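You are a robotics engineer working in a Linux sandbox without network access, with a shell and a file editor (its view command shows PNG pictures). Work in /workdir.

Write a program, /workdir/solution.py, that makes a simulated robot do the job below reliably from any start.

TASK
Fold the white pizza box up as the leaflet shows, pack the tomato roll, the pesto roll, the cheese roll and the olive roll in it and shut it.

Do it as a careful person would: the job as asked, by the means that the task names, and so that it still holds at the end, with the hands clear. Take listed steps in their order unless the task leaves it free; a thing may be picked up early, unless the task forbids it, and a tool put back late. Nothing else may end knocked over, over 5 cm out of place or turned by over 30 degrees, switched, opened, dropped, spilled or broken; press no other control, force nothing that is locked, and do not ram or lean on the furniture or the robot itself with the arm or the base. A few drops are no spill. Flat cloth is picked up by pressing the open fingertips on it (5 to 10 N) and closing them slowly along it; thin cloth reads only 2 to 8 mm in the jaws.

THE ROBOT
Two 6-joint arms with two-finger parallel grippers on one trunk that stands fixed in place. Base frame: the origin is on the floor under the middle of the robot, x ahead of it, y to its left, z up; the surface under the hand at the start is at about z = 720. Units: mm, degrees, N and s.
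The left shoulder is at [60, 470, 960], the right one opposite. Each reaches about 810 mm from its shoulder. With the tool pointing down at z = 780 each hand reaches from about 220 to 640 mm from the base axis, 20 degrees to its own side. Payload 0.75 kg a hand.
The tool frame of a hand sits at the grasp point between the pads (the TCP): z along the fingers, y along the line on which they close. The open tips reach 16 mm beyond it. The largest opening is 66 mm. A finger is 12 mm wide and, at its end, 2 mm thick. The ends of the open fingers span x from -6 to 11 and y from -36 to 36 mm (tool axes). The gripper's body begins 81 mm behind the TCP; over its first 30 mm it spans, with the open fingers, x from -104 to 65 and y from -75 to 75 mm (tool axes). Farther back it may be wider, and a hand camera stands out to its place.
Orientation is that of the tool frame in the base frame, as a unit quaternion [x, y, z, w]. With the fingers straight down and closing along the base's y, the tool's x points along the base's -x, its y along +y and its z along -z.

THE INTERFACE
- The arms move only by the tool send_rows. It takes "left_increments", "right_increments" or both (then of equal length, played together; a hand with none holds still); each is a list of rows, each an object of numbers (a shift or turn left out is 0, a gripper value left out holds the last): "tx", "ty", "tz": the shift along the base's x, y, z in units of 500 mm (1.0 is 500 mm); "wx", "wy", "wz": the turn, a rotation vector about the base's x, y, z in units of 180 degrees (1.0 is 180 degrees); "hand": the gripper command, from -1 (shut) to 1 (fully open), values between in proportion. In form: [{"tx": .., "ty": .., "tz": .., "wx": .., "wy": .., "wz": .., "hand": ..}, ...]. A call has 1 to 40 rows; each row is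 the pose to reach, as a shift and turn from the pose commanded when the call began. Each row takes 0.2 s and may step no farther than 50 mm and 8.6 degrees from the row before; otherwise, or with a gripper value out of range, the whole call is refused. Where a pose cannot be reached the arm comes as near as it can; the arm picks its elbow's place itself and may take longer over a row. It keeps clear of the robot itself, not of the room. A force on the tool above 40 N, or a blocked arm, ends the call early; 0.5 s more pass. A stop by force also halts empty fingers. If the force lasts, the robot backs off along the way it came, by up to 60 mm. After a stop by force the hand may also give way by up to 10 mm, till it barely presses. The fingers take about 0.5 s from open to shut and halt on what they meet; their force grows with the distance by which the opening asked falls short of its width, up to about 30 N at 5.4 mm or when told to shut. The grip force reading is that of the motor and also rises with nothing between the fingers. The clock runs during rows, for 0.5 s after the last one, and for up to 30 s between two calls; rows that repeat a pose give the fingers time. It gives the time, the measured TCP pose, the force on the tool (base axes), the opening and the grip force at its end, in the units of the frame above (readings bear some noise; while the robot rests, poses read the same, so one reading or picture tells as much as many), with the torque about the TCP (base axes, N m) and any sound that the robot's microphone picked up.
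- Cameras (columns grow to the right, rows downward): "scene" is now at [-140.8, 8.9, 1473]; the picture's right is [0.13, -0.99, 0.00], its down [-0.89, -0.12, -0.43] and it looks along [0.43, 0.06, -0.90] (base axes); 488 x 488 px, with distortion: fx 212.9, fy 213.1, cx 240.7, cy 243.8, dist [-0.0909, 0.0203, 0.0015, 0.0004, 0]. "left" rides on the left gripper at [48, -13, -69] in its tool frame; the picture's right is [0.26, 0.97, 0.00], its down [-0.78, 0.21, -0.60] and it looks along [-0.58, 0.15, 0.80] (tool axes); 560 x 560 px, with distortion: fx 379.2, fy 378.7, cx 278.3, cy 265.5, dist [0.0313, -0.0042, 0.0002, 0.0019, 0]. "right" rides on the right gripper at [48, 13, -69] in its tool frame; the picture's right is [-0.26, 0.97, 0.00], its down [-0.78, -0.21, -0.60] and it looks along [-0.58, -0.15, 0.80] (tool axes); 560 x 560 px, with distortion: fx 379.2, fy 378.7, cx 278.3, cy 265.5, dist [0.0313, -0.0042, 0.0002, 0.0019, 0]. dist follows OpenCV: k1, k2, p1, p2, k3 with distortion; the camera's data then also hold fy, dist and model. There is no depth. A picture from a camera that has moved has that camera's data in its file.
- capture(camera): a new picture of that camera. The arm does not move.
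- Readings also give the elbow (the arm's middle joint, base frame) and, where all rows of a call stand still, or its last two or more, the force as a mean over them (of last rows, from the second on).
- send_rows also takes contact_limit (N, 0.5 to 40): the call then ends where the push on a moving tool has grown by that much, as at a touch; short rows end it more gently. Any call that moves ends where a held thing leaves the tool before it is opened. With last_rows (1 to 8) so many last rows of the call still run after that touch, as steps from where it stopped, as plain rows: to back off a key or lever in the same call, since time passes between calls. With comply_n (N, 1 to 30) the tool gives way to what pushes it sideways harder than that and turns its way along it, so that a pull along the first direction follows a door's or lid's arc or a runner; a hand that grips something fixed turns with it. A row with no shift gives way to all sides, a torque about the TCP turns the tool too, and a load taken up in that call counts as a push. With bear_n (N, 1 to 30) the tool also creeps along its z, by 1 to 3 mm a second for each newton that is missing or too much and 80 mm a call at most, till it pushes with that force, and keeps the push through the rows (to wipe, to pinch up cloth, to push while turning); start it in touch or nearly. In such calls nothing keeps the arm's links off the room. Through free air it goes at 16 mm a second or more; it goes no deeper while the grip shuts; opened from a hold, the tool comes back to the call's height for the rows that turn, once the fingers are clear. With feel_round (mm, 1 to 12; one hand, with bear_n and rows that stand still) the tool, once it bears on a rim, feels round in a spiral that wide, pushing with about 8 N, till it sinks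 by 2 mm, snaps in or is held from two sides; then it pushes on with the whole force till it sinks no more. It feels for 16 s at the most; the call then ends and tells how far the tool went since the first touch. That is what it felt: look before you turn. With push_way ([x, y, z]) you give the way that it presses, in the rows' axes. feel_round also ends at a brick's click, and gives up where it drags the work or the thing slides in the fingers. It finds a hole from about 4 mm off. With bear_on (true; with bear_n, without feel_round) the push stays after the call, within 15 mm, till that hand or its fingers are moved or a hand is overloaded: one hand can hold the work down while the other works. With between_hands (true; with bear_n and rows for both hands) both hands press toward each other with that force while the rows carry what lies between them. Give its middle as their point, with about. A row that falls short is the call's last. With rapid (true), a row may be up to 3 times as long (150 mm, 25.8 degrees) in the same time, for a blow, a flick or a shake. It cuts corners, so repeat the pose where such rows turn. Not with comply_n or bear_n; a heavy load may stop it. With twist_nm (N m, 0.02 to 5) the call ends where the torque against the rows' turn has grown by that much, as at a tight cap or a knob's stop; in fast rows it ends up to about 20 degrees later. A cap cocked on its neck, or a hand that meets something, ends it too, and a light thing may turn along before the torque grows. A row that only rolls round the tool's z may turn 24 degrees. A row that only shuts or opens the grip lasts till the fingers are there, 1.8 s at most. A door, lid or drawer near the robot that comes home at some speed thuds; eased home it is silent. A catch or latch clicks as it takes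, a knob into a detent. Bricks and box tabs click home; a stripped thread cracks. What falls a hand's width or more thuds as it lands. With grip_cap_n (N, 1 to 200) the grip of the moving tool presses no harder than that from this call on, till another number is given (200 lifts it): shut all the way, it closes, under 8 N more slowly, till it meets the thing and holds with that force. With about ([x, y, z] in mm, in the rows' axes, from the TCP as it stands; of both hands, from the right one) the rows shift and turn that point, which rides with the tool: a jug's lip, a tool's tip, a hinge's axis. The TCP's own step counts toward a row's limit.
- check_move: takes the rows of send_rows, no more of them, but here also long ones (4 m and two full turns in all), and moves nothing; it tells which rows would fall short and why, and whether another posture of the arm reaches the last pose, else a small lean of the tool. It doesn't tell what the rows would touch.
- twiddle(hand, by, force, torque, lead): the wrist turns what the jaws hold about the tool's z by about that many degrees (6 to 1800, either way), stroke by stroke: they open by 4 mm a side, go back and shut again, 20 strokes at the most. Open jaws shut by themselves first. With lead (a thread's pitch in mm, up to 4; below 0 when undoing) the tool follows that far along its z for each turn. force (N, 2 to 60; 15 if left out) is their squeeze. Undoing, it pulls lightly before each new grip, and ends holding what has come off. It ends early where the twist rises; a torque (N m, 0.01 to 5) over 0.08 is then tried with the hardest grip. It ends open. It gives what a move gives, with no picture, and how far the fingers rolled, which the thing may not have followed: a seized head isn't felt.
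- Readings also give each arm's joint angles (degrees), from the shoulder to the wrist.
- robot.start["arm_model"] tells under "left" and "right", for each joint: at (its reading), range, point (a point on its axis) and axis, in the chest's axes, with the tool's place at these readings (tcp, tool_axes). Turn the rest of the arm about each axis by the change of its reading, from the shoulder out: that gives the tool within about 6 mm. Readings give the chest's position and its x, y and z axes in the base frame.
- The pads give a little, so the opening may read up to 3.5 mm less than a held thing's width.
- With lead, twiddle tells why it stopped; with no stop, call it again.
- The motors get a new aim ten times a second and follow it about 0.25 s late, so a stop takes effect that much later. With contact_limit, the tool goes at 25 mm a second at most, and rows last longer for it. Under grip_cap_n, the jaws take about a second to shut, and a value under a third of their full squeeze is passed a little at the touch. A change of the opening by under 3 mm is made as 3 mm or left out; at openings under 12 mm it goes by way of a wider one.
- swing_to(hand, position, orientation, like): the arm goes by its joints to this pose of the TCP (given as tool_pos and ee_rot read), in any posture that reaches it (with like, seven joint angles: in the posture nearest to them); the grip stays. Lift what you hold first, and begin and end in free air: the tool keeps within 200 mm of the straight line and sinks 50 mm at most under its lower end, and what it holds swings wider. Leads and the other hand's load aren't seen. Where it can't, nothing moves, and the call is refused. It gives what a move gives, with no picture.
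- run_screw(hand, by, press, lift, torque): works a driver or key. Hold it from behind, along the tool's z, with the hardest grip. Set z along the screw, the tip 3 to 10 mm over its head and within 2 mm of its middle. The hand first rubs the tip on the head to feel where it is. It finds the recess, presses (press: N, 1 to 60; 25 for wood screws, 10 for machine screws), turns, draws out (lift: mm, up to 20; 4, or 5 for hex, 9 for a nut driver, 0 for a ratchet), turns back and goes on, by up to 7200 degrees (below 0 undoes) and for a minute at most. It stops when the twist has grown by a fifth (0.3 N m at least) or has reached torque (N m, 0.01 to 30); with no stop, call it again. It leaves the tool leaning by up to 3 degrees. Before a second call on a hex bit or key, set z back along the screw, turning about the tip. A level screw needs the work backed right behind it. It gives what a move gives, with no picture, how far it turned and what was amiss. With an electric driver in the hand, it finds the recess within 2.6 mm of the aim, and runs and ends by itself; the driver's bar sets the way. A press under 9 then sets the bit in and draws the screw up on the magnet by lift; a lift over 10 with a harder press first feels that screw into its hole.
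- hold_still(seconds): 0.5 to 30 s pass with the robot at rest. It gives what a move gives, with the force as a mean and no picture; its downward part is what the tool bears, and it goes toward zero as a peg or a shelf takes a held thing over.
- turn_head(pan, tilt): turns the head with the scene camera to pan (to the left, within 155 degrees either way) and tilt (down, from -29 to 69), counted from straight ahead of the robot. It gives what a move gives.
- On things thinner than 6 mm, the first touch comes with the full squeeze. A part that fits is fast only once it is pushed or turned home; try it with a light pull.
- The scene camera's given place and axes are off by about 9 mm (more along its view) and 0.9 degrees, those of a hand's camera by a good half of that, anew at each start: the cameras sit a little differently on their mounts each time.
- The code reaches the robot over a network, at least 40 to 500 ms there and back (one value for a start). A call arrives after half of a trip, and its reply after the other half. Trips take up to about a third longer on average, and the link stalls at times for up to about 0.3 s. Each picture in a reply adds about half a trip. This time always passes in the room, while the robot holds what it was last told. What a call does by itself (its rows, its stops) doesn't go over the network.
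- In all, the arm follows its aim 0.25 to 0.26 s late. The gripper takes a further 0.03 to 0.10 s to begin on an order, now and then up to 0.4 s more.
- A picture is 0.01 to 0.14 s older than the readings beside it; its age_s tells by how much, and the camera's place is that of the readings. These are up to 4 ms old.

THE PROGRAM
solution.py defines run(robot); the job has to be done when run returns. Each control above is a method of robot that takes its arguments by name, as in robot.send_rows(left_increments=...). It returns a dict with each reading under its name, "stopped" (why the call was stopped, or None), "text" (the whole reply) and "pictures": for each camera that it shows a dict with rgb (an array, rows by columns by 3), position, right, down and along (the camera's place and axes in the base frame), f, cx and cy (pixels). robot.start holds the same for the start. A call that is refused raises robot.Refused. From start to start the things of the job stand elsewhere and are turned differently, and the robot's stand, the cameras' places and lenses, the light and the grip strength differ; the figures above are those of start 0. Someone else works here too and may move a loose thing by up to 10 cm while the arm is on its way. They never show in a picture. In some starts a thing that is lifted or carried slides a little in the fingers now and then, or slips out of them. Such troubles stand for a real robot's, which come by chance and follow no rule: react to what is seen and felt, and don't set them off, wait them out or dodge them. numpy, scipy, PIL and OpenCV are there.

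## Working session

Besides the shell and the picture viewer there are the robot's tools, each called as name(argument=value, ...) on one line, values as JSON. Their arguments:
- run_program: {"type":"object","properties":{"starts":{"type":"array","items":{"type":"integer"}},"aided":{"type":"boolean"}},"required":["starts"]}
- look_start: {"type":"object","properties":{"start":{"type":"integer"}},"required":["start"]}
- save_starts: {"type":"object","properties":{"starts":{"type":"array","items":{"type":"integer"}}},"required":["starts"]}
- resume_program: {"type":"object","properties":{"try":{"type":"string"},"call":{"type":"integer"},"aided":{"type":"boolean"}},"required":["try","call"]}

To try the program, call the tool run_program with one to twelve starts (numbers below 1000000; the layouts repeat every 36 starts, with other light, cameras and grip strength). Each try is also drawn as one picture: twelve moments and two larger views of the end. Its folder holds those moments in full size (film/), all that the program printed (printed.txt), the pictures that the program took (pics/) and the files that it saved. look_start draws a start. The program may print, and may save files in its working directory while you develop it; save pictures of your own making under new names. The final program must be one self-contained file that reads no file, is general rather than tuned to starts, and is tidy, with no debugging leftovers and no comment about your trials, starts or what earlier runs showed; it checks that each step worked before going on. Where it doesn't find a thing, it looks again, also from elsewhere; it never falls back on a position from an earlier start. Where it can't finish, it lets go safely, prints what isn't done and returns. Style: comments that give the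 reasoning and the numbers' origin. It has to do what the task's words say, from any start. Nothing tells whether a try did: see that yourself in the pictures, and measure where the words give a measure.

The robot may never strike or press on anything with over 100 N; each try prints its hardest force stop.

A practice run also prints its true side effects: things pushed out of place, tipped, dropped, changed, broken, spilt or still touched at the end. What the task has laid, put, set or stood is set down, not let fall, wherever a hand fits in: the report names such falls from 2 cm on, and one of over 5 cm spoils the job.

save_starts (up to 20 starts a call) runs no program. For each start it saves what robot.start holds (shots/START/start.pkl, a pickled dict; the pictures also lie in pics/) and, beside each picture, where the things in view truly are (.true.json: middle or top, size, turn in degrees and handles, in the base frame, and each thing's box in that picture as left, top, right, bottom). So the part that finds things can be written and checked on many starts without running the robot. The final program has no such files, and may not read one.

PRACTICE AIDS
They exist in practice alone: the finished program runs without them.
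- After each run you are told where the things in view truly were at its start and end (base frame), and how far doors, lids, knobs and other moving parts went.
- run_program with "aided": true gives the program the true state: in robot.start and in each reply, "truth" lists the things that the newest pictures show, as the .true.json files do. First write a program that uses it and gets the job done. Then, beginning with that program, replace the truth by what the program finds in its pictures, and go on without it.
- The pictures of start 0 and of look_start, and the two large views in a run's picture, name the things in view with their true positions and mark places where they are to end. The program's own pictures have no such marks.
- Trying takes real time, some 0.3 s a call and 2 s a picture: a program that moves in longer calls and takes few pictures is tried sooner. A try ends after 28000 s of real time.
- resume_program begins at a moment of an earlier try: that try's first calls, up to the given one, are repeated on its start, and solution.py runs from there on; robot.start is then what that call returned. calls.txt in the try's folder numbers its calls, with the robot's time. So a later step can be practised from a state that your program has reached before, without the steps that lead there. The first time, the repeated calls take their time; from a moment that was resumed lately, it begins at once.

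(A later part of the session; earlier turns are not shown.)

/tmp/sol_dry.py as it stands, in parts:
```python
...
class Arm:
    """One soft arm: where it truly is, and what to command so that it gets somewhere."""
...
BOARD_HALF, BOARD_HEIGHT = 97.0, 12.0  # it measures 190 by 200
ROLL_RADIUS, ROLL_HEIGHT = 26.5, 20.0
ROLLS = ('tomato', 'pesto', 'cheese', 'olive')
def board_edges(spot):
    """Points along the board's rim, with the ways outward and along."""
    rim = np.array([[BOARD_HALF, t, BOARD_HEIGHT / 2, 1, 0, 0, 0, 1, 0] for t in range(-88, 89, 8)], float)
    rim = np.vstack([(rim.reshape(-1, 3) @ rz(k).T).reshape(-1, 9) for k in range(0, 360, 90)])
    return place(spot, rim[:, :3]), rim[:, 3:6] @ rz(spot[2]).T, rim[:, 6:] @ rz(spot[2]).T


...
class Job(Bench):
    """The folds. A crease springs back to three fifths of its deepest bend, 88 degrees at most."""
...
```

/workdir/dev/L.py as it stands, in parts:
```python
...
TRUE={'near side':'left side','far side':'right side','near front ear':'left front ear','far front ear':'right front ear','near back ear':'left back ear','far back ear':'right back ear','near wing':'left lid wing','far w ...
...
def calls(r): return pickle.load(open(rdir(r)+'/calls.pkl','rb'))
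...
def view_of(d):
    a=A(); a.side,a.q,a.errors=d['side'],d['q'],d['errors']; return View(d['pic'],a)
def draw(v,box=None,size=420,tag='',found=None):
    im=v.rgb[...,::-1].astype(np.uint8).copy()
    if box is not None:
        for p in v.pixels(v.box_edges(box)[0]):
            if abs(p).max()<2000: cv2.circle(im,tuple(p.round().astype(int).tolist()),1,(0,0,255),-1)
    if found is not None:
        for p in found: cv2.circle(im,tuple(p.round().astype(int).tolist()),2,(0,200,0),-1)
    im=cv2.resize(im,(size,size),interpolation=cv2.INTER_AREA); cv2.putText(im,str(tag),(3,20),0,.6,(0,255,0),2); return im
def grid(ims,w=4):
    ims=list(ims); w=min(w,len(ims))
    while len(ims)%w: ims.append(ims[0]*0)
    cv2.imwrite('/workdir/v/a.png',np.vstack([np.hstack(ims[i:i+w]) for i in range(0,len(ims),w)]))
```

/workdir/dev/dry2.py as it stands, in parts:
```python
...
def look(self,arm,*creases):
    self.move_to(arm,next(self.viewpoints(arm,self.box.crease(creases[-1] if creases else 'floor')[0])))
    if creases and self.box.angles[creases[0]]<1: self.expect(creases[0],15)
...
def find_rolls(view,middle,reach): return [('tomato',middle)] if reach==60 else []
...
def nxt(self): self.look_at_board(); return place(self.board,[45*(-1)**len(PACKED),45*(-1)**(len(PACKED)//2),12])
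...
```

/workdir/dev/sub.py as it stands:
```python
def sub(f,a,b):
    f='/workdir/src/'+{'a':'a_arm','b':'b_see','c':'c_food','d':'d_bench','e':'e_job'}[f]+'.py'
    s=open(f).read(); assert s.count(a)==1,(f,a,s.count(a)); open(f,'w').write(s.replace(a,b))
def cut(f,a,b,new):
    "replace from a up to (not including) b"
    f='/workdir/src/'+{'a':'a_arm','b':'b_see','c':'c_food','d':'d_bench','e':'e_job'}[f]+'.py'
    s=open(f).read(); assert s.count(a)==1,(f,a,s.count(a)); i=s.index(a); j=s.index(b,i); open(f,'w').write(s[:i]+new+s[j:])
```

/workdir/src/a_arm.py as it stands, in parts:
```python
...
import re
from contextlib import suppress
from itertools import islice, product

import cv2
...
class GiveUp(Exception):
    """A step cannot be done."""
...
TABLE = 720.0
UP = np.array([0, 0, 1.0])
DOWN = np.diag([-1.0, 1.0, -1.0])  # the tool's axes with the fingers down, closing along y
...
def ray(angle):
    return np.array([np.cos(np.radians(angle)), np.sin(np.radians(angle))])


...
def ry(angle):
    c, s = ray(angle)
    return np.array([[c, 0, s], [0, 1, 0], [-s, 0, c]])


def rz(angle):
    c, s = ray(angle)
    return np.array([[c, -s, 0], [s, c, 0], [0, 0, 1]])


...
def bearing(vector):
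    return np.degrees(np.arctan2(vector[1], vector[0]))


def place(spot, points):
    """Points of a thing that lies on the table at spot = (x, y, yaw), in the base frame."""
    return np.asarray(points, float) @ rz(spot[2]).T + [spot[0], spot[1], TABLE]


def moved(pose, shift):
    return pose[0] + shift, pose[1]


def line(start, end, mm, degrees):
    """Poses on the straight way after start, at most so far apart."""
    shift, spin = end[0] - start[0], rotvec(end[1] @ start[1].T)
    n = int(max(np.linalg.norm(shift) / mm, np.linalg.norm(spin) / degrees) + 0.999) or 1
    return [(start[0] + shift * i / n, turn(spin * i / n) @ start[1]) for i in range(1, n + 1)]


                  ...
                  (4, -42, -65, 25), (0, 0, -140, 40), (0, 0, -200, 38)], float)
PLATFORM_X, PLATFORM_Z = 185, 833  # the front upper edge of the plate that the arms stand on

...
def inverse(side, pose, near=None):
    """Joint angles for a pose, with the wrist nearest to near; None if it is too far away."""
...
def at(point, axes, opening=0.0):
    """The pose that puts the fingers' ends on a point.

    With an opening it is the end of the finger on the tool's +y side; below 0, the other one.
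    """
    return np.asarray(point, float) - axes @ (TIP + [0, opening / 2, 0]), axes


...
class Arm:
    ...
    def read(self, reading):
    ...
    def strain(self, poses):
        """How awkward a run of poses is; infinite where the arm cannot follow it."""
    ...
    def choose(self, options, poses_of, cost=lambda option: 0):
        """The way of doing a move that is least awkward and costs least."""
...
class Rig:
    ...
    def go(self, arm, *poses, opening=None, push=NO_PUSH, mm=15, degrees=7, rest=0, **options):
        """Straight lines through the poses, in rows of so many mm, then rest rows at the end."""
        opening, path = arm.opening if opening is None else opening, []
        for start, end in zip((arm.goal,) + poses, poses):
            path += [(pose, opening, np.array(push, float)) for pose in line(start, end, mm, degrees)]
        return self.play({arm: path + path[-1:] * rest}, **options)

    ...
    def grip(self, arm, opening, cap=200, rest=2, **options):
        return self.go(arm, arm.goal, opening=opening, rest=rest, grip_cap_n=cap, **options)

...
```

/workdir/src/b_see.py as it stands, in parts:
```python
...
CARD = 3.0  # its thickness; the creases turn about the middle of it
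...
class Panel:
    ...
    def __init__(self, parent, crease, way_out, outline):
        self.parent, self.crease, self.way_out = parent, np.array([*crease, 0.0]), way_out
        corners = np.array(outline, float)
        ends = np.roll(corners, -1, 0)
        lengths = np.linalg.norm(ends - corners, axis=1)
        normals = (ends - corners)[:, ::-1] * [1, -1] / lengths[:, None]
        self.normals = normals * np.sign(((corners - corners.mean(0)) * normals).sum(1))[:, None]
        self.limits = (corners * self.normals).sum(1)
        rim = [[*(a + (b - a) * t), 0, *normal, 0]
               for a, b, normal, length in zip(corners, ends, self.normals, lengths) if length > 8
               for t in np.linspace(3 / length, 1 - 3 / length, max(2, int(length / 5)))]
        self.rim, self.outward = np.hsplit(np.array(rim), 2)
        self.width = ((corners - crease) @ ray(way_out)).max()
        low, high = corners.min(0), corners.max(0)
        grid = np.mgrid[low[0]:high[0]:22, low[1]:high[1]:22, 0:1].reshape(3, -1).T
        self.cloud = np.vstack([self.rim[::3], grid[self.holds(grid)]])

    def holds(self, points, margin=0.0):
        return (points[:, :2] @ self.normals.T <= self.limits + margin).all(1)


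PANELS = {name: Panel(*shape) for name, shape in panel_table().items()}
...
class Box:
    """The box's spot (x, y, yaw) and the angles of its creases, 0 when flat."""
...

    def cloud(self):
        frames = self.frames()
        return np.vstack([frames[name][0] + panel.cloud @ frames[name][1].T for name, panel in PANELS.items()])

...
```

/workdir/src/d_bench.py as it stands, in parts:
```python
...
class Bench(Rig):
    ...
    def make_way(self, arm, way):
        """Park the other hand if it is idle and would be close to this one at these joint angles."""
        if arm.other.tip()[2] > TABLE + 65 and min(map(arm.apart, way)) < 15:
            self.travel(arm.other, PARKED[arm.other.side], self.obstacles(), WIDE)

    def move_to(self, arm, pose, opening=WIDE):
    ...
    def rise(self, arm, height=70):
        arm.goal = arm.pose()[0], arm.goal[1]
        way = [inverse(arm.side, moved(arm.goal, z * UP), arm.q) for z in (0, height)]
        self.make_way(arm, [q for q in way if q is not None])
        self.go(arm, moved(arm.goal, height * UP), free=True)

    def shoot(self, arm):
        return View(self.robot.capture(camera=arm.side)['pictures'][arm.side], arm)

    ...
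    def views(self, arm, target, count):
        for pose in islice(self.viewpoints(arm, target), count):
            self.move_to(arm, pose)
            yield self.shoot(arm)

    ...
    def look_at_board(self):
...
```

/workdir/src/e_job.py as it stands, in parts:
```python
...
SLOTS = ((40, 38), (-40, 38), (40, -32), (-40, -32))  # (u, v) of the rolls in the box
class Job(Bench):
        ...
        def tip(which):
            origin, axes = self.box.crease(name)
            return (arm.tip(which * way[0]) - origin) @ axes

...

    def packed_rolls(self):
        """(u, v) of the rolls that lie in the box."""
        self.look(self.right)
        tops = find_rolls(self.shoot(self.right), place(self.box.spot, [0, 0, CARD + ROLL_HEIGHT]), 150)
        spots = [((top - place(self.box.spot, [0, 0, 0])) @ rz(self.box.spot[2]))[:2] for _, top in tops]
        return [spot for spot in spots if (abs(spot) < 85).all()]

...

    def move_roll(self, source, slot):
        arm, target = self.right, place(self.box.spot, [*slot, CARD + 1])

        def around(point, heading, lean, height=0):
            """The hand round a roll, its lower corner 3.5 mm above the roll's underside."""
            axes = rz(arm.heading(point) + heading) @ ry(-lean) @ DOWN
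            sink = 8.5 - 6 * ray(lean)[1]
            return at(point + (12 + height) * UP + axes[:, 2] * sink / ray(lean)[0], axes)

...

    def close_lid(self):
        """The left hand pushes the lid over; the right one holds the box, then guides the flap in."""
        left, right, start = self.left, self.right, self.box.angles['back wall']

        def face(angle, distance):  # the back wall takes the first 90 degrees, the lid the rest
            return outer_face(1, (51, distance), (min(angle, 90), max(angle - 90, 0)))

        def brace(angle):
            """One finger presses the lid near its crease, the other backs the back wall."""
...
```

View /workdir/runs/078_start127/film.png

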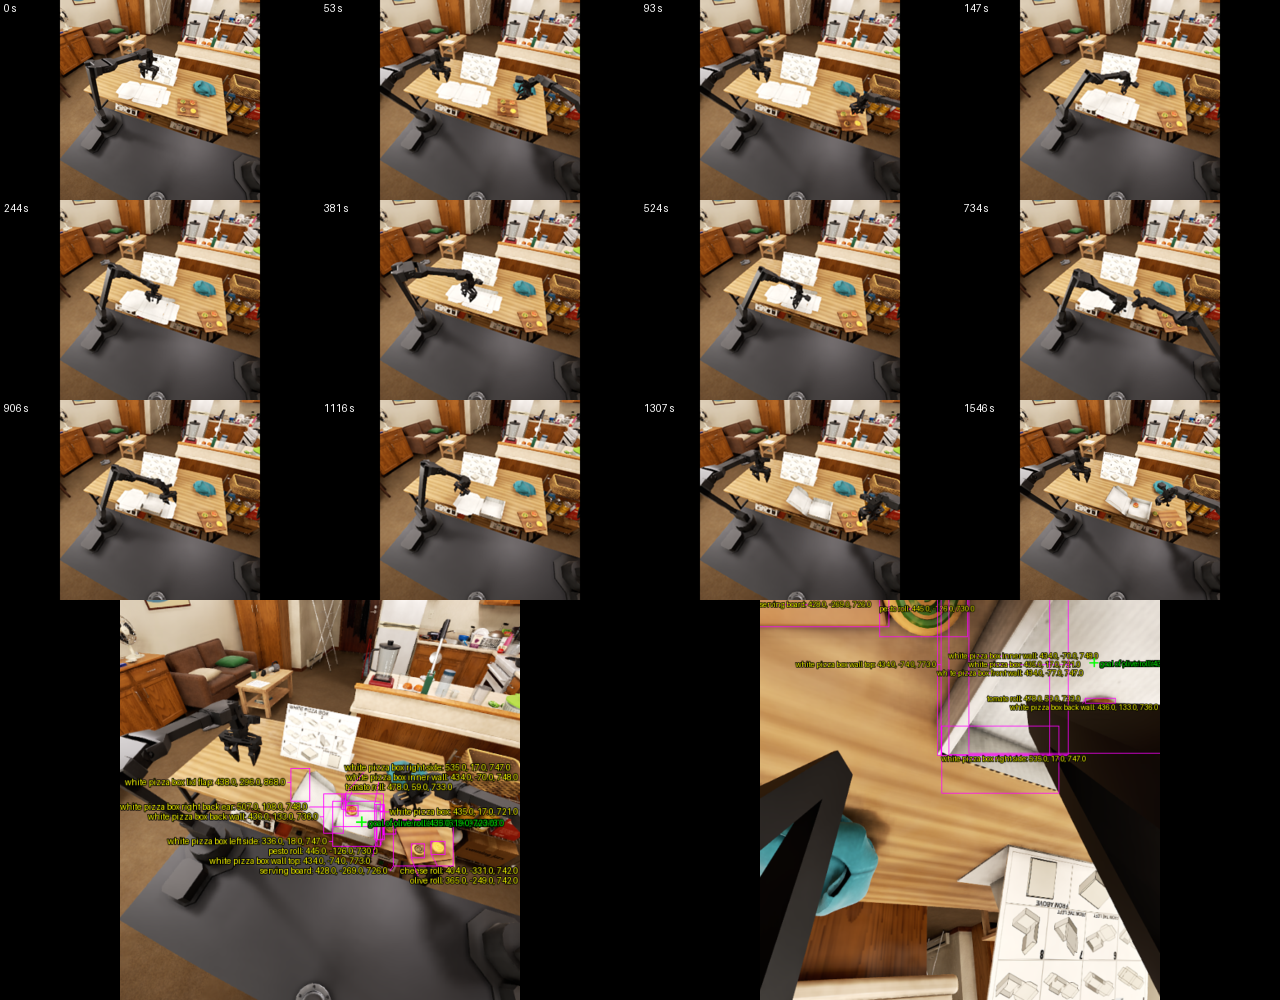

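```bash
cd /workdir && python3 - <<'E'
exec(open('/workdir/dev/sub.py').read())
cut('e','    def move_roll(self, source, slot):','    def close_lid(self):','''    def move_roll(self, source, slot, others):
        """Carry a roll to (u, v) in the box, past the other rolls; tells if it was set down."""
        arm, target = self.right, place(self.box.spot, [*slot, CARD + 1])
        rim = np.array([[*ROLL_RADIUS * ray(k), ROLL_HEIGHT] for k in range(0, 360, 15)])
        solid = np.vstack([self.box.cloud(1), board_edges(self.board)[0] + BOARD_HEIGHT / 2 * UP]
                          + [other + rim for other in others])
        solid = solid[solid[:, 2] > TABLE + CARD + 3]

        def around(point, heading, lean, height=0):
            """The hand round a roll, its lower corner 3.5 mm above the roll's underside."""
            axes = rz(arm.heading(point) + heading) @ ry(-lean) @ DOWN
            sink = 8.5 - 6 * ray(lean)[1]
            return at(point + (12 + height) * UP + axes[:, 2] * sink / ray(lean)[0], axes)

        @cache
        def cramp(end, heading, lean):
            """How awkward a grasp is at the source (0) or the target (1), and how near to things."""
            position, axes = pose = around((source, target)[end], heading, lean)
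            apart = solid - (position + OPEN_HAND @ axes.T)[:, None]
            room = np.hypot(*apart[apart[..., 2] > -2][:, :2].T).min(initial=12)
            return arm.strain([pose, moved(pose, 65 * UP)]) + abs(heading) / 10 + (12 - room) ** 2

        # The hand keeps its lean on the way, so that the roll stays level.
        spins = range(-150, 151, 10)
        heading, lean = min(product(range(-90, 91, 10), range(0, 36, 5)),
                            key=lambda w: cramp(1, *w) + min(cramp(0, k, w[1]) for k in spins) + w[1] / 3)
        over_box = around(target, heading, lean, 62)
        spin = arm.choose(spins, lambda k: line(around(source, k, lean, 54), over_box, 40, 15),
                          lambda k: cramp(0, k, lean))
        self.move_to(arm, around(source, spin, lean, 65))
        near = [top for _, top in find_rolls(self.shoot(arm), source + ROLL_HEIGHT * UP, 60)
                if np.hypot(*(top - source)[:2]) < 25]
        if not near:
            raise Astray
        source = near[0] - ROLL_HEIGHT * UP
        self.go(arm, around(source, spin, lean, 24), free=True)
        self.go(arm, around(source, spin, lean), mm=8, free=True)
        # Dough keeps a dent from 7 N on, and the grip overshoots a little as it touches.
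        self.grip(arm, 0, 3.5, rest=6)
        carry = ((around(source, spin, lean, TABLE + 66 - source[2]), 15), (over_box, 20),
                 (around(target, heading, lean, 12), 15), (around(target, heading, lean), 4))
        for pose, mm in carry:
            if arm.gap > ROLL_RADIUS * 1.5:
                self.go(arm, pose, mm=mm, free=mm > 4, carrying=True, grip_cap_n=5)
        set_down = arm.gap > ROLL_RADIUS * 1.5
        self.grip(arm, 62, 3.5)
        self.rise(arm)
        return set_down

    def pack(self):
        set_down, tries = [], 0  # (u, v) of the rolls that were set down in the box

        def in_box(roll):
            return ((roll - place(self.box.spot, [0, 0, 0])) @ rz(self.box.spot[2]))[:2]

        for _ in range(12):
            packed = self.packed_rolls()
            # A roll that has slipped and fallen into the box is taken up again and set down.
            packed.sort(key=lambda roll: -min((np.hypot(*(in_box(roll) - spot)) for spot in set_down), default=0))
            tries = tries + 1 if len(packed) > len(set_down) else 0
            if tries > 2:
                set_down = list(map(in_box, packed))
            fallen = len(packed) > len(set_down)
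            rolls = packed if fallen else (self.loose_rolls() if len(packed) < len(ROLLS) else [])
            if not rolls:
                break
            others = packed[1:] if fallen else packed + rolls[1:]

            def crowding(slot):
                return sum(max(0, 66 - np.hypot(*(in_box(roll) - slot))) for roll in others)

            slot = min((np.add(slot, shift) for slot in SLOTS for shift in product((0, -10, 10), repeat=2)),
                       key=crowding)
            with suppress(Astray):
                if self.move_roll(rolls[0], slot, others):
                    set_down.append(slot)
        if len(packed) < len(ROLLS):
            raise GiveUp(f'only {len(packed)} of the rolls are in the box')

''')
cut('e','    def packed_rolls(self):','    def move_roll(','''    def rolls_in(self, view, spot, reach, height):
        """The middle of the underside of each roll that lies on a surface of this height."""
        def surface(top):
            on_board, in_box = ((abs((top[:2] - where[:2]) @ rz(where[2])[:2, :2]) < BOARD_HALF).all()
                                for where in (self.board, self.box.spot))
            return BOARD_HEIGHT if on_board else CARD if in_box else 0

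        tops = find_rolls(view, place(spot, [0, 0, height + ROLL_HEIGHT]), reach)
        return [top - ROLL_HEIGHT * UP for _, top in tops if surface(top) == height]

    def packed_rolls(self):
        self.look(self.right)
        return self.rolls_in(self.shoot(self.right), self.box.spot, 150, CARD)

    def loose_rolls(self):
        """The rolls on the table, else those on the board; sought farther afield if there are none."""
        def found(view, spot, reach):
            return self.rolls_in(view, spot, reach, 0) + self.rolls_in(view, spot, reach, BOARD_HEIGHT)

        rolls = found(self.look_at_board(), self.board, 260)
        for spot in (self.board, (self.board + self.box.spot) / 2):
            for view in self.views(self.right, place(spot, [0, 0, 0]), 0 if rolls else 3):
                rolls = rolls or found(view, spot, 320)
        return rolls

''')
sub('a',"from contextlib import suppress\n","from contextlib import suppress\nfrom functools import cache\n")
sub('a',"PLATFORM_X, PLATFORM_Z =","""# Corners of the open fingers, which thicken toward the hand, and of the body behind them.
OPEN_HAND = np.array([[4.3 + x * (6 + 0.07 * d), y * (33 + 0.26 * d * outer), 16 - d]
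                      for d, x, y, outer in product(range(0, 80, 8), (1, -1), (1, -1), (0, 1))]
                     + [[x, y, -81] for x, y in product((-30, 30), range(-75, 76, 25))] + [[-104, 0, -81], [65, 0, -60]])
PLATFORM_X, PLATFORM_Z =""")
sub('b',"""        self.cloud = np.vstack([self.rim[::3], grid[self.holds(grid)]])""","""        self.inside = grid[self.holds(grid)]""")
sub('b',"""    def cloud(self):
        frames = self.frames()
        return np.vstack([frames[name][0] + panel.cloud @ frames[name][1].T for name, panel in PANELS.items()])""","""    def cloud(self, every=3):
        \"\"\"Points all over the card, with every so many of those along the rims.\"\"\"
        frames = self.frames()
        return np.vstack([frames[name][0] + np.vstack([panel.rim[::every], panel.inside]) @ frames[name][1].T
                          for name, panel in PANELS.items()])""")
E
python3 --version; tail -c 1500 dev/dry2.py; dev/mk - 078_start127 680; ls runs/078*/ck_6[6-9]*
```

```text
Python 3.13.15
izza box']; self.box=Box(np.add([*b['centre'][:2],b['yaw']],eval(os.environ.get('OFF','0'))))
    n=0
    for p in islice(self.viewpoints(arm,place(self.box.spot,[0,-20,0])),7): self.move_to(arm,p); n+=1
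    if n<7: print('DRY WARN few views',arm.side,n)
Bench.calibrate=cal
Bench.find_table_edge=lambda self:setattr(self,'edge',int(os.environ.get('EDGE') or {0:290,5:298,14:298,20:298,26:302,29:286,33:286,19:342,21:338,34:342}.get(int(s),242)))
def look(self,arm,*creases):
    self.move_to(arm,next(self.viewpoints(arm,self.box.crease(creases[-1] if creases else 'floor')[0])))
    if creases and self.box.angles[creases[0]]<1: self.expect(creases[0],15)
Bench.look=look
Bench.shoot=lambda self,arm:None
Bench.hover=lambda self,arm,pose_of,opening:self.move_to(arm,pose_of(),opening)
def lab(self): self.move_to(self.right,next(self.viewpoints(self.right,place(self.board,[0,0,12]))))
Bench.look_at_board=lab
def find_rolls(view,middle,reach): return [('tomato',middle)] if reach==60 else []
Job.packed_rolls=lambda self:(self.look(self.right),list(PACKED))[1]
def nxt(self): self.look_at_board(); return place(self.board,[45*(-1)**len(PACKED),45*(-1)**(len(PACKED)//2),12])
Job.next_roll=nxt
_mr=Job.move_roll
def mr(self,source,slot): Arm.gap=property(lambda a:47,lambda a,v:0); _mr(self,source,slot); del Arm.gap; PACKED.append(slot)
Job.move_roll=mr
_sf=Job.seat_front
def sf(self,w): _sf(self,w); self.clicks=2
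Job.seat_front=sf
m=Mock(st); run(m); print('DRY OK',m.n,'calls',round(m.t),'s')
runs/078_start127/ck_662.pkl
runs/078_start127/ck_664.pkl
runs/078_start127/ck_680.pkl
runs/078_start127/ck_694.pkl
```

```bash
cd /workdir && python3 - <<'E'
s=open('dev/dry2.py').read()
a=s.index("def nxt(self)"); b=s.index("_sf=Job.seat_front")
s=s[:a]+'''def nxt(self): self.look_at_board(); return [place(self.board,[45*(-1)**k,45*(-1)**(k//2),12]) for k in range(len(PACKED),4)]
Job.loose_rolls=nxt
_mr=Job.move_roll
def mr(self,source,slot,others): Arm.gap=property(lambda a:47,lambda a,v:0); _mr(self,source,slot,others); del Arm.gap; PACKED.append(place(self.box.spot,[*slot,3])); return True
Job.move_roll=mr
'''+s[b:]
s=s.replace("creases[-1] if creases","creases[0] if creases")
open('dev/dry2.py','w').write(s)
E
cat src/*.py dev/rig.py > /tmp/sol_dry.py; (time SOL=/tmp/sol_dry.py python3 dev/dry2.py 19) 2>&1 | tail -11 | cut -c1-250; dev/mk - 078_start127 694
```

```text
== pack ck377 t780 
 close_lid(F1)
== shut ck402 t833 
 drag_box(F1)
== put_board_back ck422 t873 
END 
DRY OK 424 calls 878 s

real	0m19.099s
user	0m18.609s
sys	0m0.345s
```

resume_program(try="078_start127", call=694, aided=true)

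```text
start 127: the program ran to its end; ended at 1355 s after 1 calls; force stops 1, the hardest at 41 N; side effects: roll board was pushed out of place; roll pesto was dropped, not set down; pesto roll was let fall 6 cm into its place; picture: runs/079_start127/film.png
truly, at the start (base frame, mm): white pizza box middle [538.0, 346.0, 721.0], turned 5.0 degrees; tomato roll middle [553.0, -86.0, 742.0], turned -78.0 degrees; white pizza box inside top [538.0, 348.0, 723.0], turned 5.0 degrees; pesto roll middle [535.0, 2.0, 742.0], turned 2.0 degrees; cheese roll middle [459.0, -105.0, 742.0], turned 82.0 degrees; olive roll middle [441.0, -17.0, 742.0], turned 162.0 degrees; white pizza box left side middle [414.0, 336.0, 721.0], turned to 0.0 degrees (shut 90.0, open 0.0); white pizza box left front ear middle [424.0, 216.0, 721.0], turned to -0.0 degrees (shut 90.0, open 0.0); white pizza box front wall middle [548.0, 226.0, 721.0], turned to -0.0 degrees (shut 90.0, open 0.0); white pizza box wall top middle [550.0, 198.0, 721.0], turned to -0.0 degrees (shut 90.0, open 0.0); white pizza box left back ear middle [405.0, 455.0, 721.0], turned to 0.0 degrees (shut 90.0, open 0.0); white pizza box back wall middle [529.0, 465.0, 721.0], turned to -0.0 degrees (shut 90.0, open 0.0); white pizza box inner wall middle [553.0, 169.0, 721.0], turned to -0.0 degrees (shut 90.0, open 0.0); white pizza box right side middle [663.0, 356.0, 721.0], turned to 0.0 degrees (shut 90.0, open 0.0); white pizza box right front ear middle [672.0, 236.0, 721.0], turned to -0.0 degrees (shut 90.0, open 0.0); white pizza box right back ear middle [653.0, 475.0, 721.0], turned to 0.0 degrees (shut 90.0, open 0.0)
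truly, at the end (base frame, mm): white pizza box middle [434.0, 10.0, 721.0], turned 0.0 degrees; tomato roll middle [477.0, 53.0, 733.0], turned -84.0 degrees; white pizza box inside top [434.0, 12.0, 723.0], turned 0.0 degrees; pesto roll middle [394.0, 49.0, 733.0], turned 60.0 degrees; olive roll middle [363.0, -253.0, 742.0], turned 176.0 degrees; white pizza box left side middle [335.0, 11.0, 747.0], turned to 88.9 degrees (shut 90.0, open 0.0); white pizza box left back ear middle [364.0, 102.0, 748.0], turned to 89.6 degrees (shut 90.0, open 0.0); white pizza box left lid wing middle [340.0, 213.0, 818.0], turned to 88.2 degrees (shut 90.0, open 0.0); white pizza box back wall middle [435.0, 126.0, 736.0], turned to 34.4 degrees (shut 90.0, open 0.0); white pizza box left front ear middle [364.0, -80.0, 748.0], turned to 89.6 degrees (shut 90.0, open 0.0); white pizza box wall top middle [434.0, -81.0, 773.0], turned to 81.5 degrees (shut 90.0, open 0.0); white pizza box lid middle [436.0, 221.0, 800.0], turned to -0.7 degrees (shut 90.0, open 0.0); white pizza box inner wall middle [434.0, -77.0, 748.0], turned to 97.6 degrees (shut 90.0, open 0.0); white pizza box front wall middle [434.0, -84.0, 747.0], turned to 89.5 degrees (shut 90.0, open 0.0); white pizza box right back ear middle [506.0, 101.0, 748.0], turned to 89.6 degrees (shut 90.0, open 0.0); white pizza box lid flap middle [436.0, 288.0, 869.0], turned to 75.4 degrees (shut 90.0, open 0.0)
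truly, parts that move: white pizza box left side turns from 90 (shut) to 0 (open) degrees: 0 at the start, 0 to 89 on the way, 88.9 at the end; white pizza box left front ear turns from 90 (shut) to 0 (open) degrees: -0 at the start, -0 to 92.4 on the way, 89.6 at the end; white pizza box front wall turns from 90 (shut) to 0 (open) degrees: -0 at the start, -1.1 to 90.6 on the way, 89.5 at the end; white pizza box wall top turns from 90 (shut) to 0 (open) degrees: -0 at the start, -0.1 to 86.4 on the way, 81.5 at the end; white pizza box left back ear turns from 90 (shut) to 0 (open) degrees: 0 at the start, 0 to 89.6 on the way, 89.6 at the end; white pizza box back wall turns from 90 (shut) to 0 (open) degrees: -0 at the start, -0.9 to 35.4 on the way, 34.4 at the end; white pizza box inner wall turns from 90 (shut) to 0 (open) degrees: -0 at the start, -0 to 109.4 on the way, 97.6 at the end; white pizza box right side turns from 90 (shut) to 0 (open) degrees: 0 at the start, 0 to 89 on the way, 88.9 at the end

FAILED 695 ValueError('min() iterable argument is empty') ['pack:1599', 'packed_rolls:1529', 'g:1740', 'look:1013', 'move_to:902', 'rise:911', 'make_way:893'] [434.0, 10.0] y0 FW90 WT82 IW98 BW34 L-1 FBE90 NS89 NWG88 NFE90 NBE90
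```

```bash
cd /workdir && python3 - <<'E'
exec(open('/workdir/dev/sub.py').read())
sub('d',"min(map(arm.apart, way)) < 15:","any(arm.apart(q) < 15 for q in way if q is not None):")
sub('d',"""        way = [inverse(arm.side, moved(arm.goal, z * UP), arm.q) for z in (0, height)]
        self.make_way(arm, [q for q in way if q is not None])
""","""        self.make_way(arm, [inverse(arm.side, moved(arm.goal, z * UP), arm.q) for z in (0, height)])
""")
E
dev/mk - 078_start127 680
```

```text
(no output)
```

resume_program(try="078_start127", call=680, aided=true)

```text
start 127: the program ran to its end; ended at 1546 s after 109 calls; force stops 1, the hardest at 41 N; side effects: roll board was pushed out of place; picture: runs/080_start127/film.png
truly, at the start (base frame, mm): white pizza box middle [538.0, 346.0, 721.0], turned 5.0 degrees; tomato roll middle [553.0, -86.0, 742.0], turned -78.0 degrees; white pizza box inside top [538.0, 348.0, 723.0], turned 5.0 degrees; pesto roll middle [535.0, 2.0, 742.0], turned 2.0 degrees; cheese roll middle [459.0, -105.0, 742.0], turned 82.0 degrees; olive roll middle [441.0, -17.0, 742.0], turned 162.0 degrees; white pizza box left side middle [414.0, 336.0, 721.0], turned to 0.0 degrees (shut 90.0, open 0.0); white pizza box left front ear middle [424.0, 216.0, 721.0], turned to -0.0 degrees (shut 90.0, open 0.0); white pizza box front wall middle [548.0, 226.0, 721.0], turned to -0.0 degrees (shut 90.0, open 0.0); white pizza box wall top middle [550.0, 198.0, 721.0], turned to -0.0 degrees (shut 90.0, open 0.0); white pizza box left back ear middle [405.0, 455.0, 721.0], turned to 0.0 degrees (shut 90.0, open 0.0); white pizza box back wall middle [529.0, 465.0, 721.0], turned to -0.0 degrees (shut 90.0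, open 0.0); white pizza box inner wall middle [553.0, 169.0, 721.0], turned to -0.0 degrees (shut 90.0, open 0.0); white pizza box right side middle [663.0, 356.0, 721.0], turned to 0.0 degrees (shut 90.0, open 0.0); white pizza box right front ear middle [672.0, 236.0, 721.0], turned to -0.0 degrees (shut 90.0, open 0.0); white pizza box right back ear middle [653.0, 475.0, 721.0], turned to 0.0 degrees (shut 90.0, open 0.0)
truly, at the end (base frame, mm): white pizza box middle [396.0, -25.0, 721.0], turned 4.0 degrees; tomato roll middle [437.0, 16.0, 733.0], turned -80.0 degrees; white pizza box inside top [396.0, -24.0, 723.0], turned 4.0 degrees; pesto roll middle [354.0, 16.0, 733.0], turned 64.0 degrees; cheese roll middle [440.0, -58.0, 733.0], turned -154.0 degrees; olive roll middle [360.0, -55.0, 733.0], turned -162.0 degrees; serving board middle [426.0, -273.0, 726.0], turned -64.0 degrees; white pizza box lid middle [389.0, 71.0, 847.0], turned to 55.7 degrees (shut 90.0, open 0.0); white pizza box wall top middle [403.0, -116.0, 773.0], turned to 81.5 degrees (shut 90.0, open 0.0)
truly, parts that move: white pizza box left side turns from 90 (shut) to 0 (open) degrees: 0 at the start, 0 to 89.1 on the way, 89.1 at the end; white pizza box left front ear turns from 90 (shut) to 0 (open) degrees: -0 at the start, -0 to 92.4 on the way, 89.6 at the end; white pizza box front wall turns from 90 (shut) to 0 (open) degrees: -0 at the start, -1.1 to 90.6 on the way, 89.5 at the end; white pizza box wall top turns from 90 (shut) to 0 (open) degrees: -0 at the start, -0.1 to 86.4 on the way, 81.5 at the end; white pizza box left back ear turns from 90 (shut) to 0 (open) degrees: 0 at the start, 0 to 90.1 on the way, 88.9 at the end; white pizza box back wall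 turns from 90 (shut) to 0 (open) degrees: -0 at the start, -0.9 to 90.5 on the way, 53 at the end; white pizza box inner wall turns from 90 (shut) to 0 (open) degrees: -0 at the start, -0 to 109.4 on the way, 97.6 at the end; white pizza box right side turns from 90 (shut) to 0 (open) degrees: 0 at the start, 0 to 89.1 on the way, 89.1 at the end
 682lookr [-3  4  0]; move_roll(F30) 696lookr [-3  4  0]; 699board [ 432. -270.   26.] [426.0, -273.0]; move_roll(F25) 712lookr [-3  4  0]; 715board [ 431. -269.   27.] [426.0, -273.0]; move_roll(F27) 728lookr [-3  4  0]; 731board [ 426. -272.   27.] [426.0, -273.0]; move_roll(F25) 744lookr [-3  4  0];
== pack ck745 t1439 [434.0, 10.0] y0 FW90 WT82 IW98 BW34 LF75 FS89 FFE90 NS89 NFE90 NBE90
 747lookl [-4  6  0] BW35/nan; close_lid(F22) survey survey
FAILED 789 GiveUp('the lid is not to be seen') ['shut:1678', 'g:1739', 'look:1019'] [396.0, -25.0] y4 WT82 L56
```

```bash
cd /workdir && cat > dev/tr6.py <<'E'
exec(open('/workdir/dev/L.py').read())
run,a,b=sys.argv[1],int(sys.argv[2]),int(sys.argv[3]); V=views(run)
def errs(side,n):
    c=[d for d in V if d['side']==side]; return ([d for d in c if d['n']<=n+3] or c)[-1]['errors'] if c else np.zeros(12)
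S={v:k for k,v in TRUE.items()}
for n,k,f,stack,r,T in calls(run):
    if a<=n<=b and k!='capture':
        o=[]; spot=[d for d in V if d['n']<=n+1][-1]['spot']
        for side in ('left','right'):
            arm=Arm.__new__(Arm); arm.side=side; arm.errors=errs(side,n); arm.read(r); o+=[((arm.tip()-place(spot,[0,0,0]))@rz(spot[2])).round(),(np.array(r[side+'_contact_force'])@rz(spot[2])).round(),f'g{arm.gap:.0f}']
        print(n,[x for x in stack if x not in('send','play','go')][-1],*o,T.get('',[0,'??',0])[1][:2],T.get('',[0,0,0])[2],*[''.join(w[0] for w in S.get(k,k).split()).upper()+f'{t[0]:.0f}' for k,t in T.items() if t[0] is not None and k in sys.argv[4:]])
E
python3 dev/tr6.py 080:127 748 772 'back wall' lid 'lid flap'; cat > /tmp/t.py <<'E'
exec(open('/workdir/dev/L.py').read())
V=[d for d in views('080:127') if d['n']>=744]
grid([draw(view_of(d),Box(d['spot'],d['angles']),400,d['n']) for d in V[:6]],3)
E
python3 /tmp/t.py
```

```text
748 travel [  2. 240. 252.] [-15.  10.  -5.] g66 [  7. -86. 122.] [4. 2. 5.] g40 [434.0, 10.0] 0.0 LF75 L-1
750 touch_down [  2. 240. 252.] [-14.  10.  -4.] g66 [  5. -84.  79.] [3. 1. 4.] g40 [434.0, 10.0] 0.0 LF75 L-1
751 touch_down [  2. 240. 252.] [-14.  10.  -4.] g66 [ -1. -88.  61.] [3. 2. 5.] g40 [434.0, 10.0] 0.0 LF75 L-1
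752 touch_down [  2. 240. 252.] [-15.  10.  -5.] g66 [ -3. -88.  57.] [2. 0. 9.] g40 [434.0, 10.0] 0.0 LF75 L-1
753 touch_down [  2. 240. 252.] [-14.  11.  -5.] g66 [ -3. -89.  56.] [ 6.  5. 10.] g40 [434.0, 10.0] 0.0 LF75 L-1
754 travel [ -1. 340. 236.] [17.  2. -1.] g0 [ -3. -89.  56.] [ 6.  5. 10.] g40 [434.0, 10.0] 0.0 LF75
755 close_lid [ -2. 311. 106.] [5. 2. 6.] g0 [ -3. -89.  56.] [ 7.  5. 11.] g40 [434.0, 10.0] 0.0 LF75 L-1
756 trace [ 0. 77. 79.] [-11.   9.   7.] g58 [ -3. -89.  56.] [ 7.  5. 10.] g40 [434.0, 10.0] 0.0 L38 BW90
757 trace [ 1. 72. 61.] [-11.   8.   8.] g61 [ -3. -89.  56.] [ 5.  5. 10.] g40 [434.0, 10.0] 0.0 BW90 LF75 L59
758 close_lid [ 0. 72. 60.] [-11.   9.   7.] g61 [  -1. -125.   81.] [12.  8. -7.] g40 [434.0, 10.0] 0.0 BW90 LF75 L60
759 close_lid [ 0. 70. 55.] [-11.   9.   7.] g61 [  -1. -125.   82.] [11.  7. -7.] g40 [434.0, 10.0] 0.0 BW90 LF75 L67
760 close_lid [ 1. 68. 57.] [-11.   9.  10.] g59 [ -1. -84.  78.] [-11. -12.   2.] g40 [435.0, 9.0] 0.0 LF106 BW90 L65
761 close_lid [ 1. 68. 56.] [-12.  10.   8.] g59 [ -1. -84.  64.] [2. 0. 5.] g40 [435.0, 9.0] 0.0 LF108 BW90 L70
762 close_lid [ 2. 68. 56.] [-15.  13.  10.] g59 [ -1. -86.  61.] [-3. -2.  2.] g40 [436.0, 8.0] 0.0 LF108 BW90 L71
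763 close_lid [ 1. 68. 53.] [-11.   9.   6.] g59 [  -2. -110.   71.] [11.  8. -7.] g40 [436.0, 8.0] 0.0 LF76 BW90 L76
764 close_lid [ 1. 68. 50.] [-14.  13.   8.] g56 [  -2. -110.   71.] [12.  9. -8.] g40 [436.0, 8.0] 0.0 LF64 BW90 L82
765 close_lid [ 1. 68. 50.] [-9.  9.  6.] g56 [ -2. -72.  76.] [-11. -10.   6.] g40 [436.0, 9.0] 0.0 LF61 BW90 L83
766 close_lid [ 0. 68. 47.] [-8.  8.  4.] g56 [ -0. -69.  63.] [-11. -10.  13.] g40 [436.0, 9.0] 0.0 LF30 BW90 L87
767 close_lid [ 0. 68. 47.] [-7.  8.  4.] g56 [ -1. -68.  60.] [ 1. -1. 12.] g40 [436.0, 9.0] 0.0 LF10 BW90 L89
768 wait [ 0. 68. 47.] [-8.  6.  4.] g56 [ -1. -68.  60.] [ 0. -1. 13.] g40 [436.0, 9.0] 0.0 LF9 BW90 L89
769 rise [ -0.  68. 115.] [-3.  2. -9.] g56 [ -1. -68.  60.] [ 0. -2. 14.] g40 [436.0, 9.0] 0.0 LF9 L89 BW90
770 rise [ -0.  68. 116.] [-1.  2. -9.] g56 [ -1. -67. 131.] [-1. -1. -7.] g40 [436.0, 9.0] 0.0 LF30 L70 BW85
771 travel [ -0.  68. 117.] [-3.  1. -8.] g56 [ -97. -487.  286.] [12.  1.  2.] g66 [436.0, 9.0] -1.0 L57 BW74 LF31
772 travel [-196.  -20.  137.] [-2. 21. -1.] g66 [ -94. -487.  286.] [12.  0.  2.] g66 [368.0, -47.0] 18.0 L54 LF31 BW51
```

View /workdir/v/a.png

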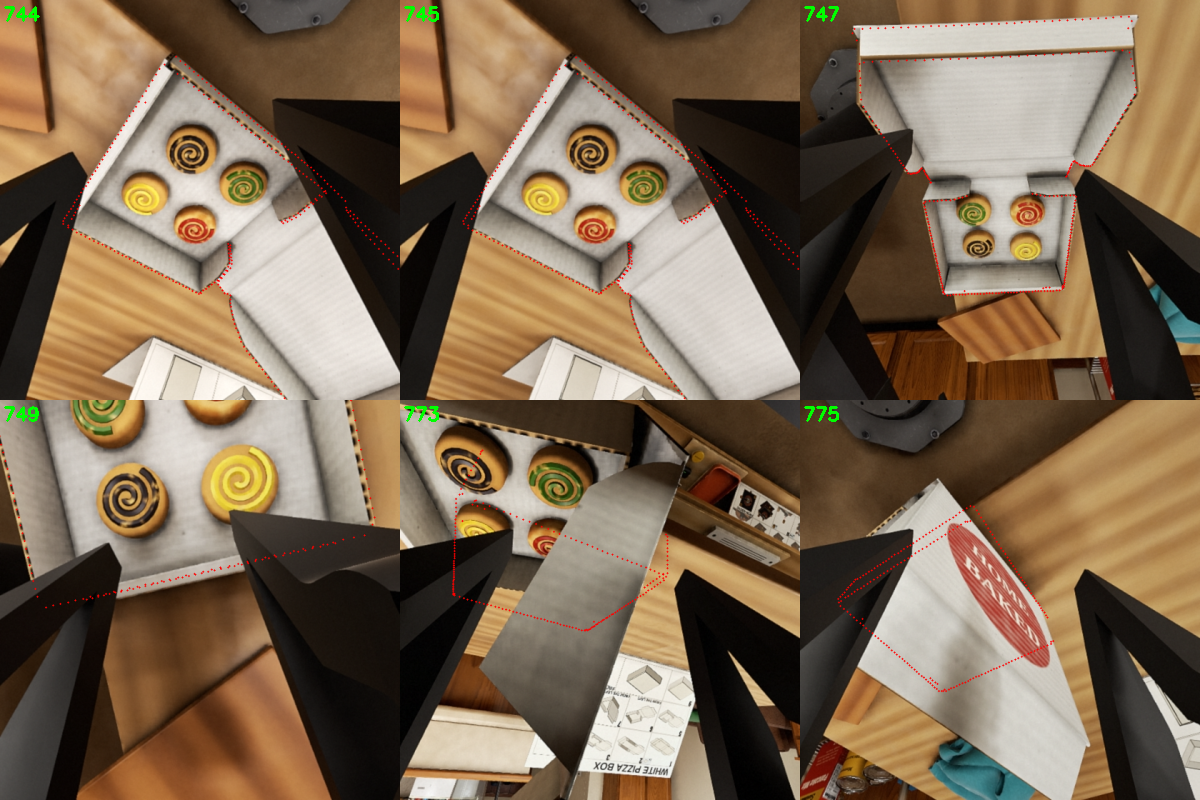

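```bash
cd /workdir && cat > /tmp/t.py <<'E'
exec(open('/workdir/dev/L.py').read())
V=views('080:127'); d=[d for d in V if d['n']<=756][-1]; spot=d['spot']; e=[d for d in V if d['side']=='left'][0]['errors']
print(spot)
for n,k,f,stack,r,T in calls('080:127'):
    if 756<=n<=768:
        arm=Arm.__new__(Arm); arm.side='left'; arm.errors=e; arm.read(r)
        t=sorted([((arm.tip(s)-place(spot,[0,0,0]))@rz(spot[2]))[1:].round(1).tolist() for s in (1,-1)])
        v,z=t[0]; print(n,t,round(180-bearing([94-v,z-54]),1),T['lid'][0]+90 if 'lid' in T else '',r['left_grasp_force'],arm.q)
E
python3 /tmp/t.py; grep -n "def shut" -A48 dev/new.py | head -80
```

```text
[430.5  15.9   0.3]
756 [[56.6, 99.9], [97.1, 58.4]] 129.2 127.6 0.2 [ 30.9  36.3  99.9  71.3  38.4 -20.6]
757 [[47.8, 79.9], [95.7, 41.6]] 150.7 149.1 1.3 [33.6 38.2 96.1 59.2 35.4 -8.2]
758 [[47.9, 78.9], [95.9, 40.8]] 151.6 150.2 0.6 [33.6 38.3 96.  58.9 35.4 -8. ]
759 [[45.1, 73.6], [94.4, 37.3]] 158.2 156.9 0.5 [34.5 38.8 95.  55.3 34.5 -3.9]
760 [[44.5, 74.9], [91.9, 39.6]] 157.1 155.1 1.1 [34.6 38.8 94.7 55.3 34.7 -3.9]
761 [[42.8, 71.4], [92.9, 40.3]] 161.2 159.5 0.3 [36.1 39.  91.9 44.8 35.5  6.7]
762 [[41.9, 70.5], [93.5, 42.1]] 162.4 160.7 0.9 [37.1 39.1 90.1 38.4 36.5 13.1]
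763 [[42.5, 66.8], [94.2, 38.7]] 166.0 165.9 0.6 [37.1 39.6 90.  38.2 36.5 13.3]
764 [[41.5, 60.3], [93.8, 40.3]] 173.2 172.2 0.1 [39.6 40.8 85.2 24.4 40.6 27.2]
765 [[41.6, 59.8], [94.0, 39.8]] 173.7 173.1 1.0 [39.7 40.9 85.1 24.3 40.6 27.3]
766 [[42.3, 56.7], [94.6, 37.0]] 177.0 177.2 0.1 [39.7 41.2 85.1 24.3 40.6 27.3]
767 [[42.3, 56.7], [94.6, 37.0]] 177.0 178.6 0.0 [39.7 41.2 85.1 24.3 40.6 27.3]
768 [[42.3, 56.7], [94.6, 37.0]] 177.0 178.6 0.0 [39.7 41.2 85.1 24.3 40.6 27.3]
185:def shut(rig,L,R,box,bw,note=print):
186-    lid=lambda th,s:lid_point(min(th,90),max(th-90,0),s)
187-    W=[(None,lid(bw,166)+25*ray(bw-90)+[25,0],50,0),('under',lid(bw,166)+8*ray(bw-90),50,0)]
188-    W+=[(tag,lid(th,s),lean,g) for tag,th,s,lean,g in ((None,bw+8,166,50,0),(None,52,166,50,0),('t62',62,160,50,0),(None,72,150,50,0),(None,84,135,50,0),('t96',96,118,50,0),(None,108,95,50,20),('t120',120,72,48,40),(None,132,56,45,58),(None,144,50,42,62),('t155',155,50,38,62))]
189-    def brace(th):
190-        I=lid(th,50); w=np.array([95.5,35])-I; return None,I,np.degrees(np.arctan2(-w[1],w[0])),np.hypot(*w)
191-    def left(s,w): _,I,lean,g=w; return at(place(box,[0,*I]),rz(box[2])@rx(-lean)@rz(90-90*s)@DOWN,TIP-[0,s*g/2,0])
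192-    s=choose(L,(1,-1),lambda s:[left(s,w) for w in W+[brace(180)]]); P=left(s,W[0]); rig.travel(L,(P[0]+rz(box[2])@[0,30,130],P[1]),opening=0); rig.go(L,(P[0]+rz(box[2])@[0,30,10],P[1]),P,mm=15,free=True,grip_cap_n=200); rows=[]
193-    for w0,w1 in zip(W[:-1],W[1:]):
194-        sub=line(left(s,w0),left(s,w1),10,5); rows+=[q+(w0[3]+(w1[3]-w0[3])*(j+1)/len(sub),np.zeros(3)) for j,q in enumerate(sub)]
195-        if w1[0]: rig.play({L:rows}); rows=[]; note(w1[0])
196-    M=R.goal[1]; horn=lambda v,z:at(place(box,[0,v,z]),M)
197-    rig.go(R,horn(-92,64),horn(-125,80),mm=10); row=lambda th:left(s,brace(th))+(brace(th)[3],np.zeros(3))
198-    rig.play({L:[row(th) for th in (157,159,161,161)]}); note('t161')
199-    def flap(th,f,z):
200-        A,B=(lid_point(90,th-90,178,f,d) for d in (1,40)); return A[0]+(B[0]-A[0])*(z-A[1])/(B[1]-A[1])
201-    rig.go(R,horn(flap(161,101,82),82),mm=5,rest=1); note('horn')
202-    for way in (((163,76),(165,70),(167,65)),((169,63),(171,63))):
203-        rig.play({L:[row(th) for th,z in way],R:[horn(flap(th,99,z),z)+(R.open,np.zeros(3)) for th,z in way]}); note(f't{way[-1][0]}')
204-    rig.go(R,horn(-110,70),mm=8); rig.play({L:[row(th) for th in (173,175,177,179,180)]}); note('t180')
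205-    rig.go(R,horn(-110,85),horn(-72,75),mm=12); rig.go(R,horn(-72,55),mm=4); rig.go(R,horn(-72,54),push=(0,0,-8),rest=2); note('press')
206-    rig.robot.hold_still(seconds=10); note('dwell'); rise(rig,L,70); note('left off'); rise(rig,R,70); note('free'); rig.robot.hold_still(seconds=10); note('later')
207-def take_front(rig,a,box,spots):
208-    """Pinch the double front wall, in a way that can carry the box to all these spots."""
209-    pose=lambda b,o:at(place(b,[0,-90.5,34]),rz(b[2])@ry(-o[1])@rz(90-90*o[0])@DOWN)
210-    o=choose(a,[(s,l) for s in (1,-1) for l in (0,10,20,30)],lambda o:[pose(b,o) for b in [box]+spots],lambda o:o[1]/5); p,R=pose(box,o)
211-    rig.travel(a,(p+[0,0,70],R),opening=44); rig.go(a,(p,R),mm=15,free=True,grip_cap_n=200); rig.go(a,(p,R),opening=0,rest=2)
212-    a.wall=o
213-def carry(rig,a,b):
214-    o=a.wall; rig.go(a,at(place(b,[0,-90.5,33.5]),rz(b[2])@ry(-o[1])@rz(90-90*o[0])@DOWN),mm=12,deg=4,rest=1)
215-def let_go(rig,a,gap=30): rig.go(a,a.goal,opening=gap,rest=1); rise(rig,a,70)
```

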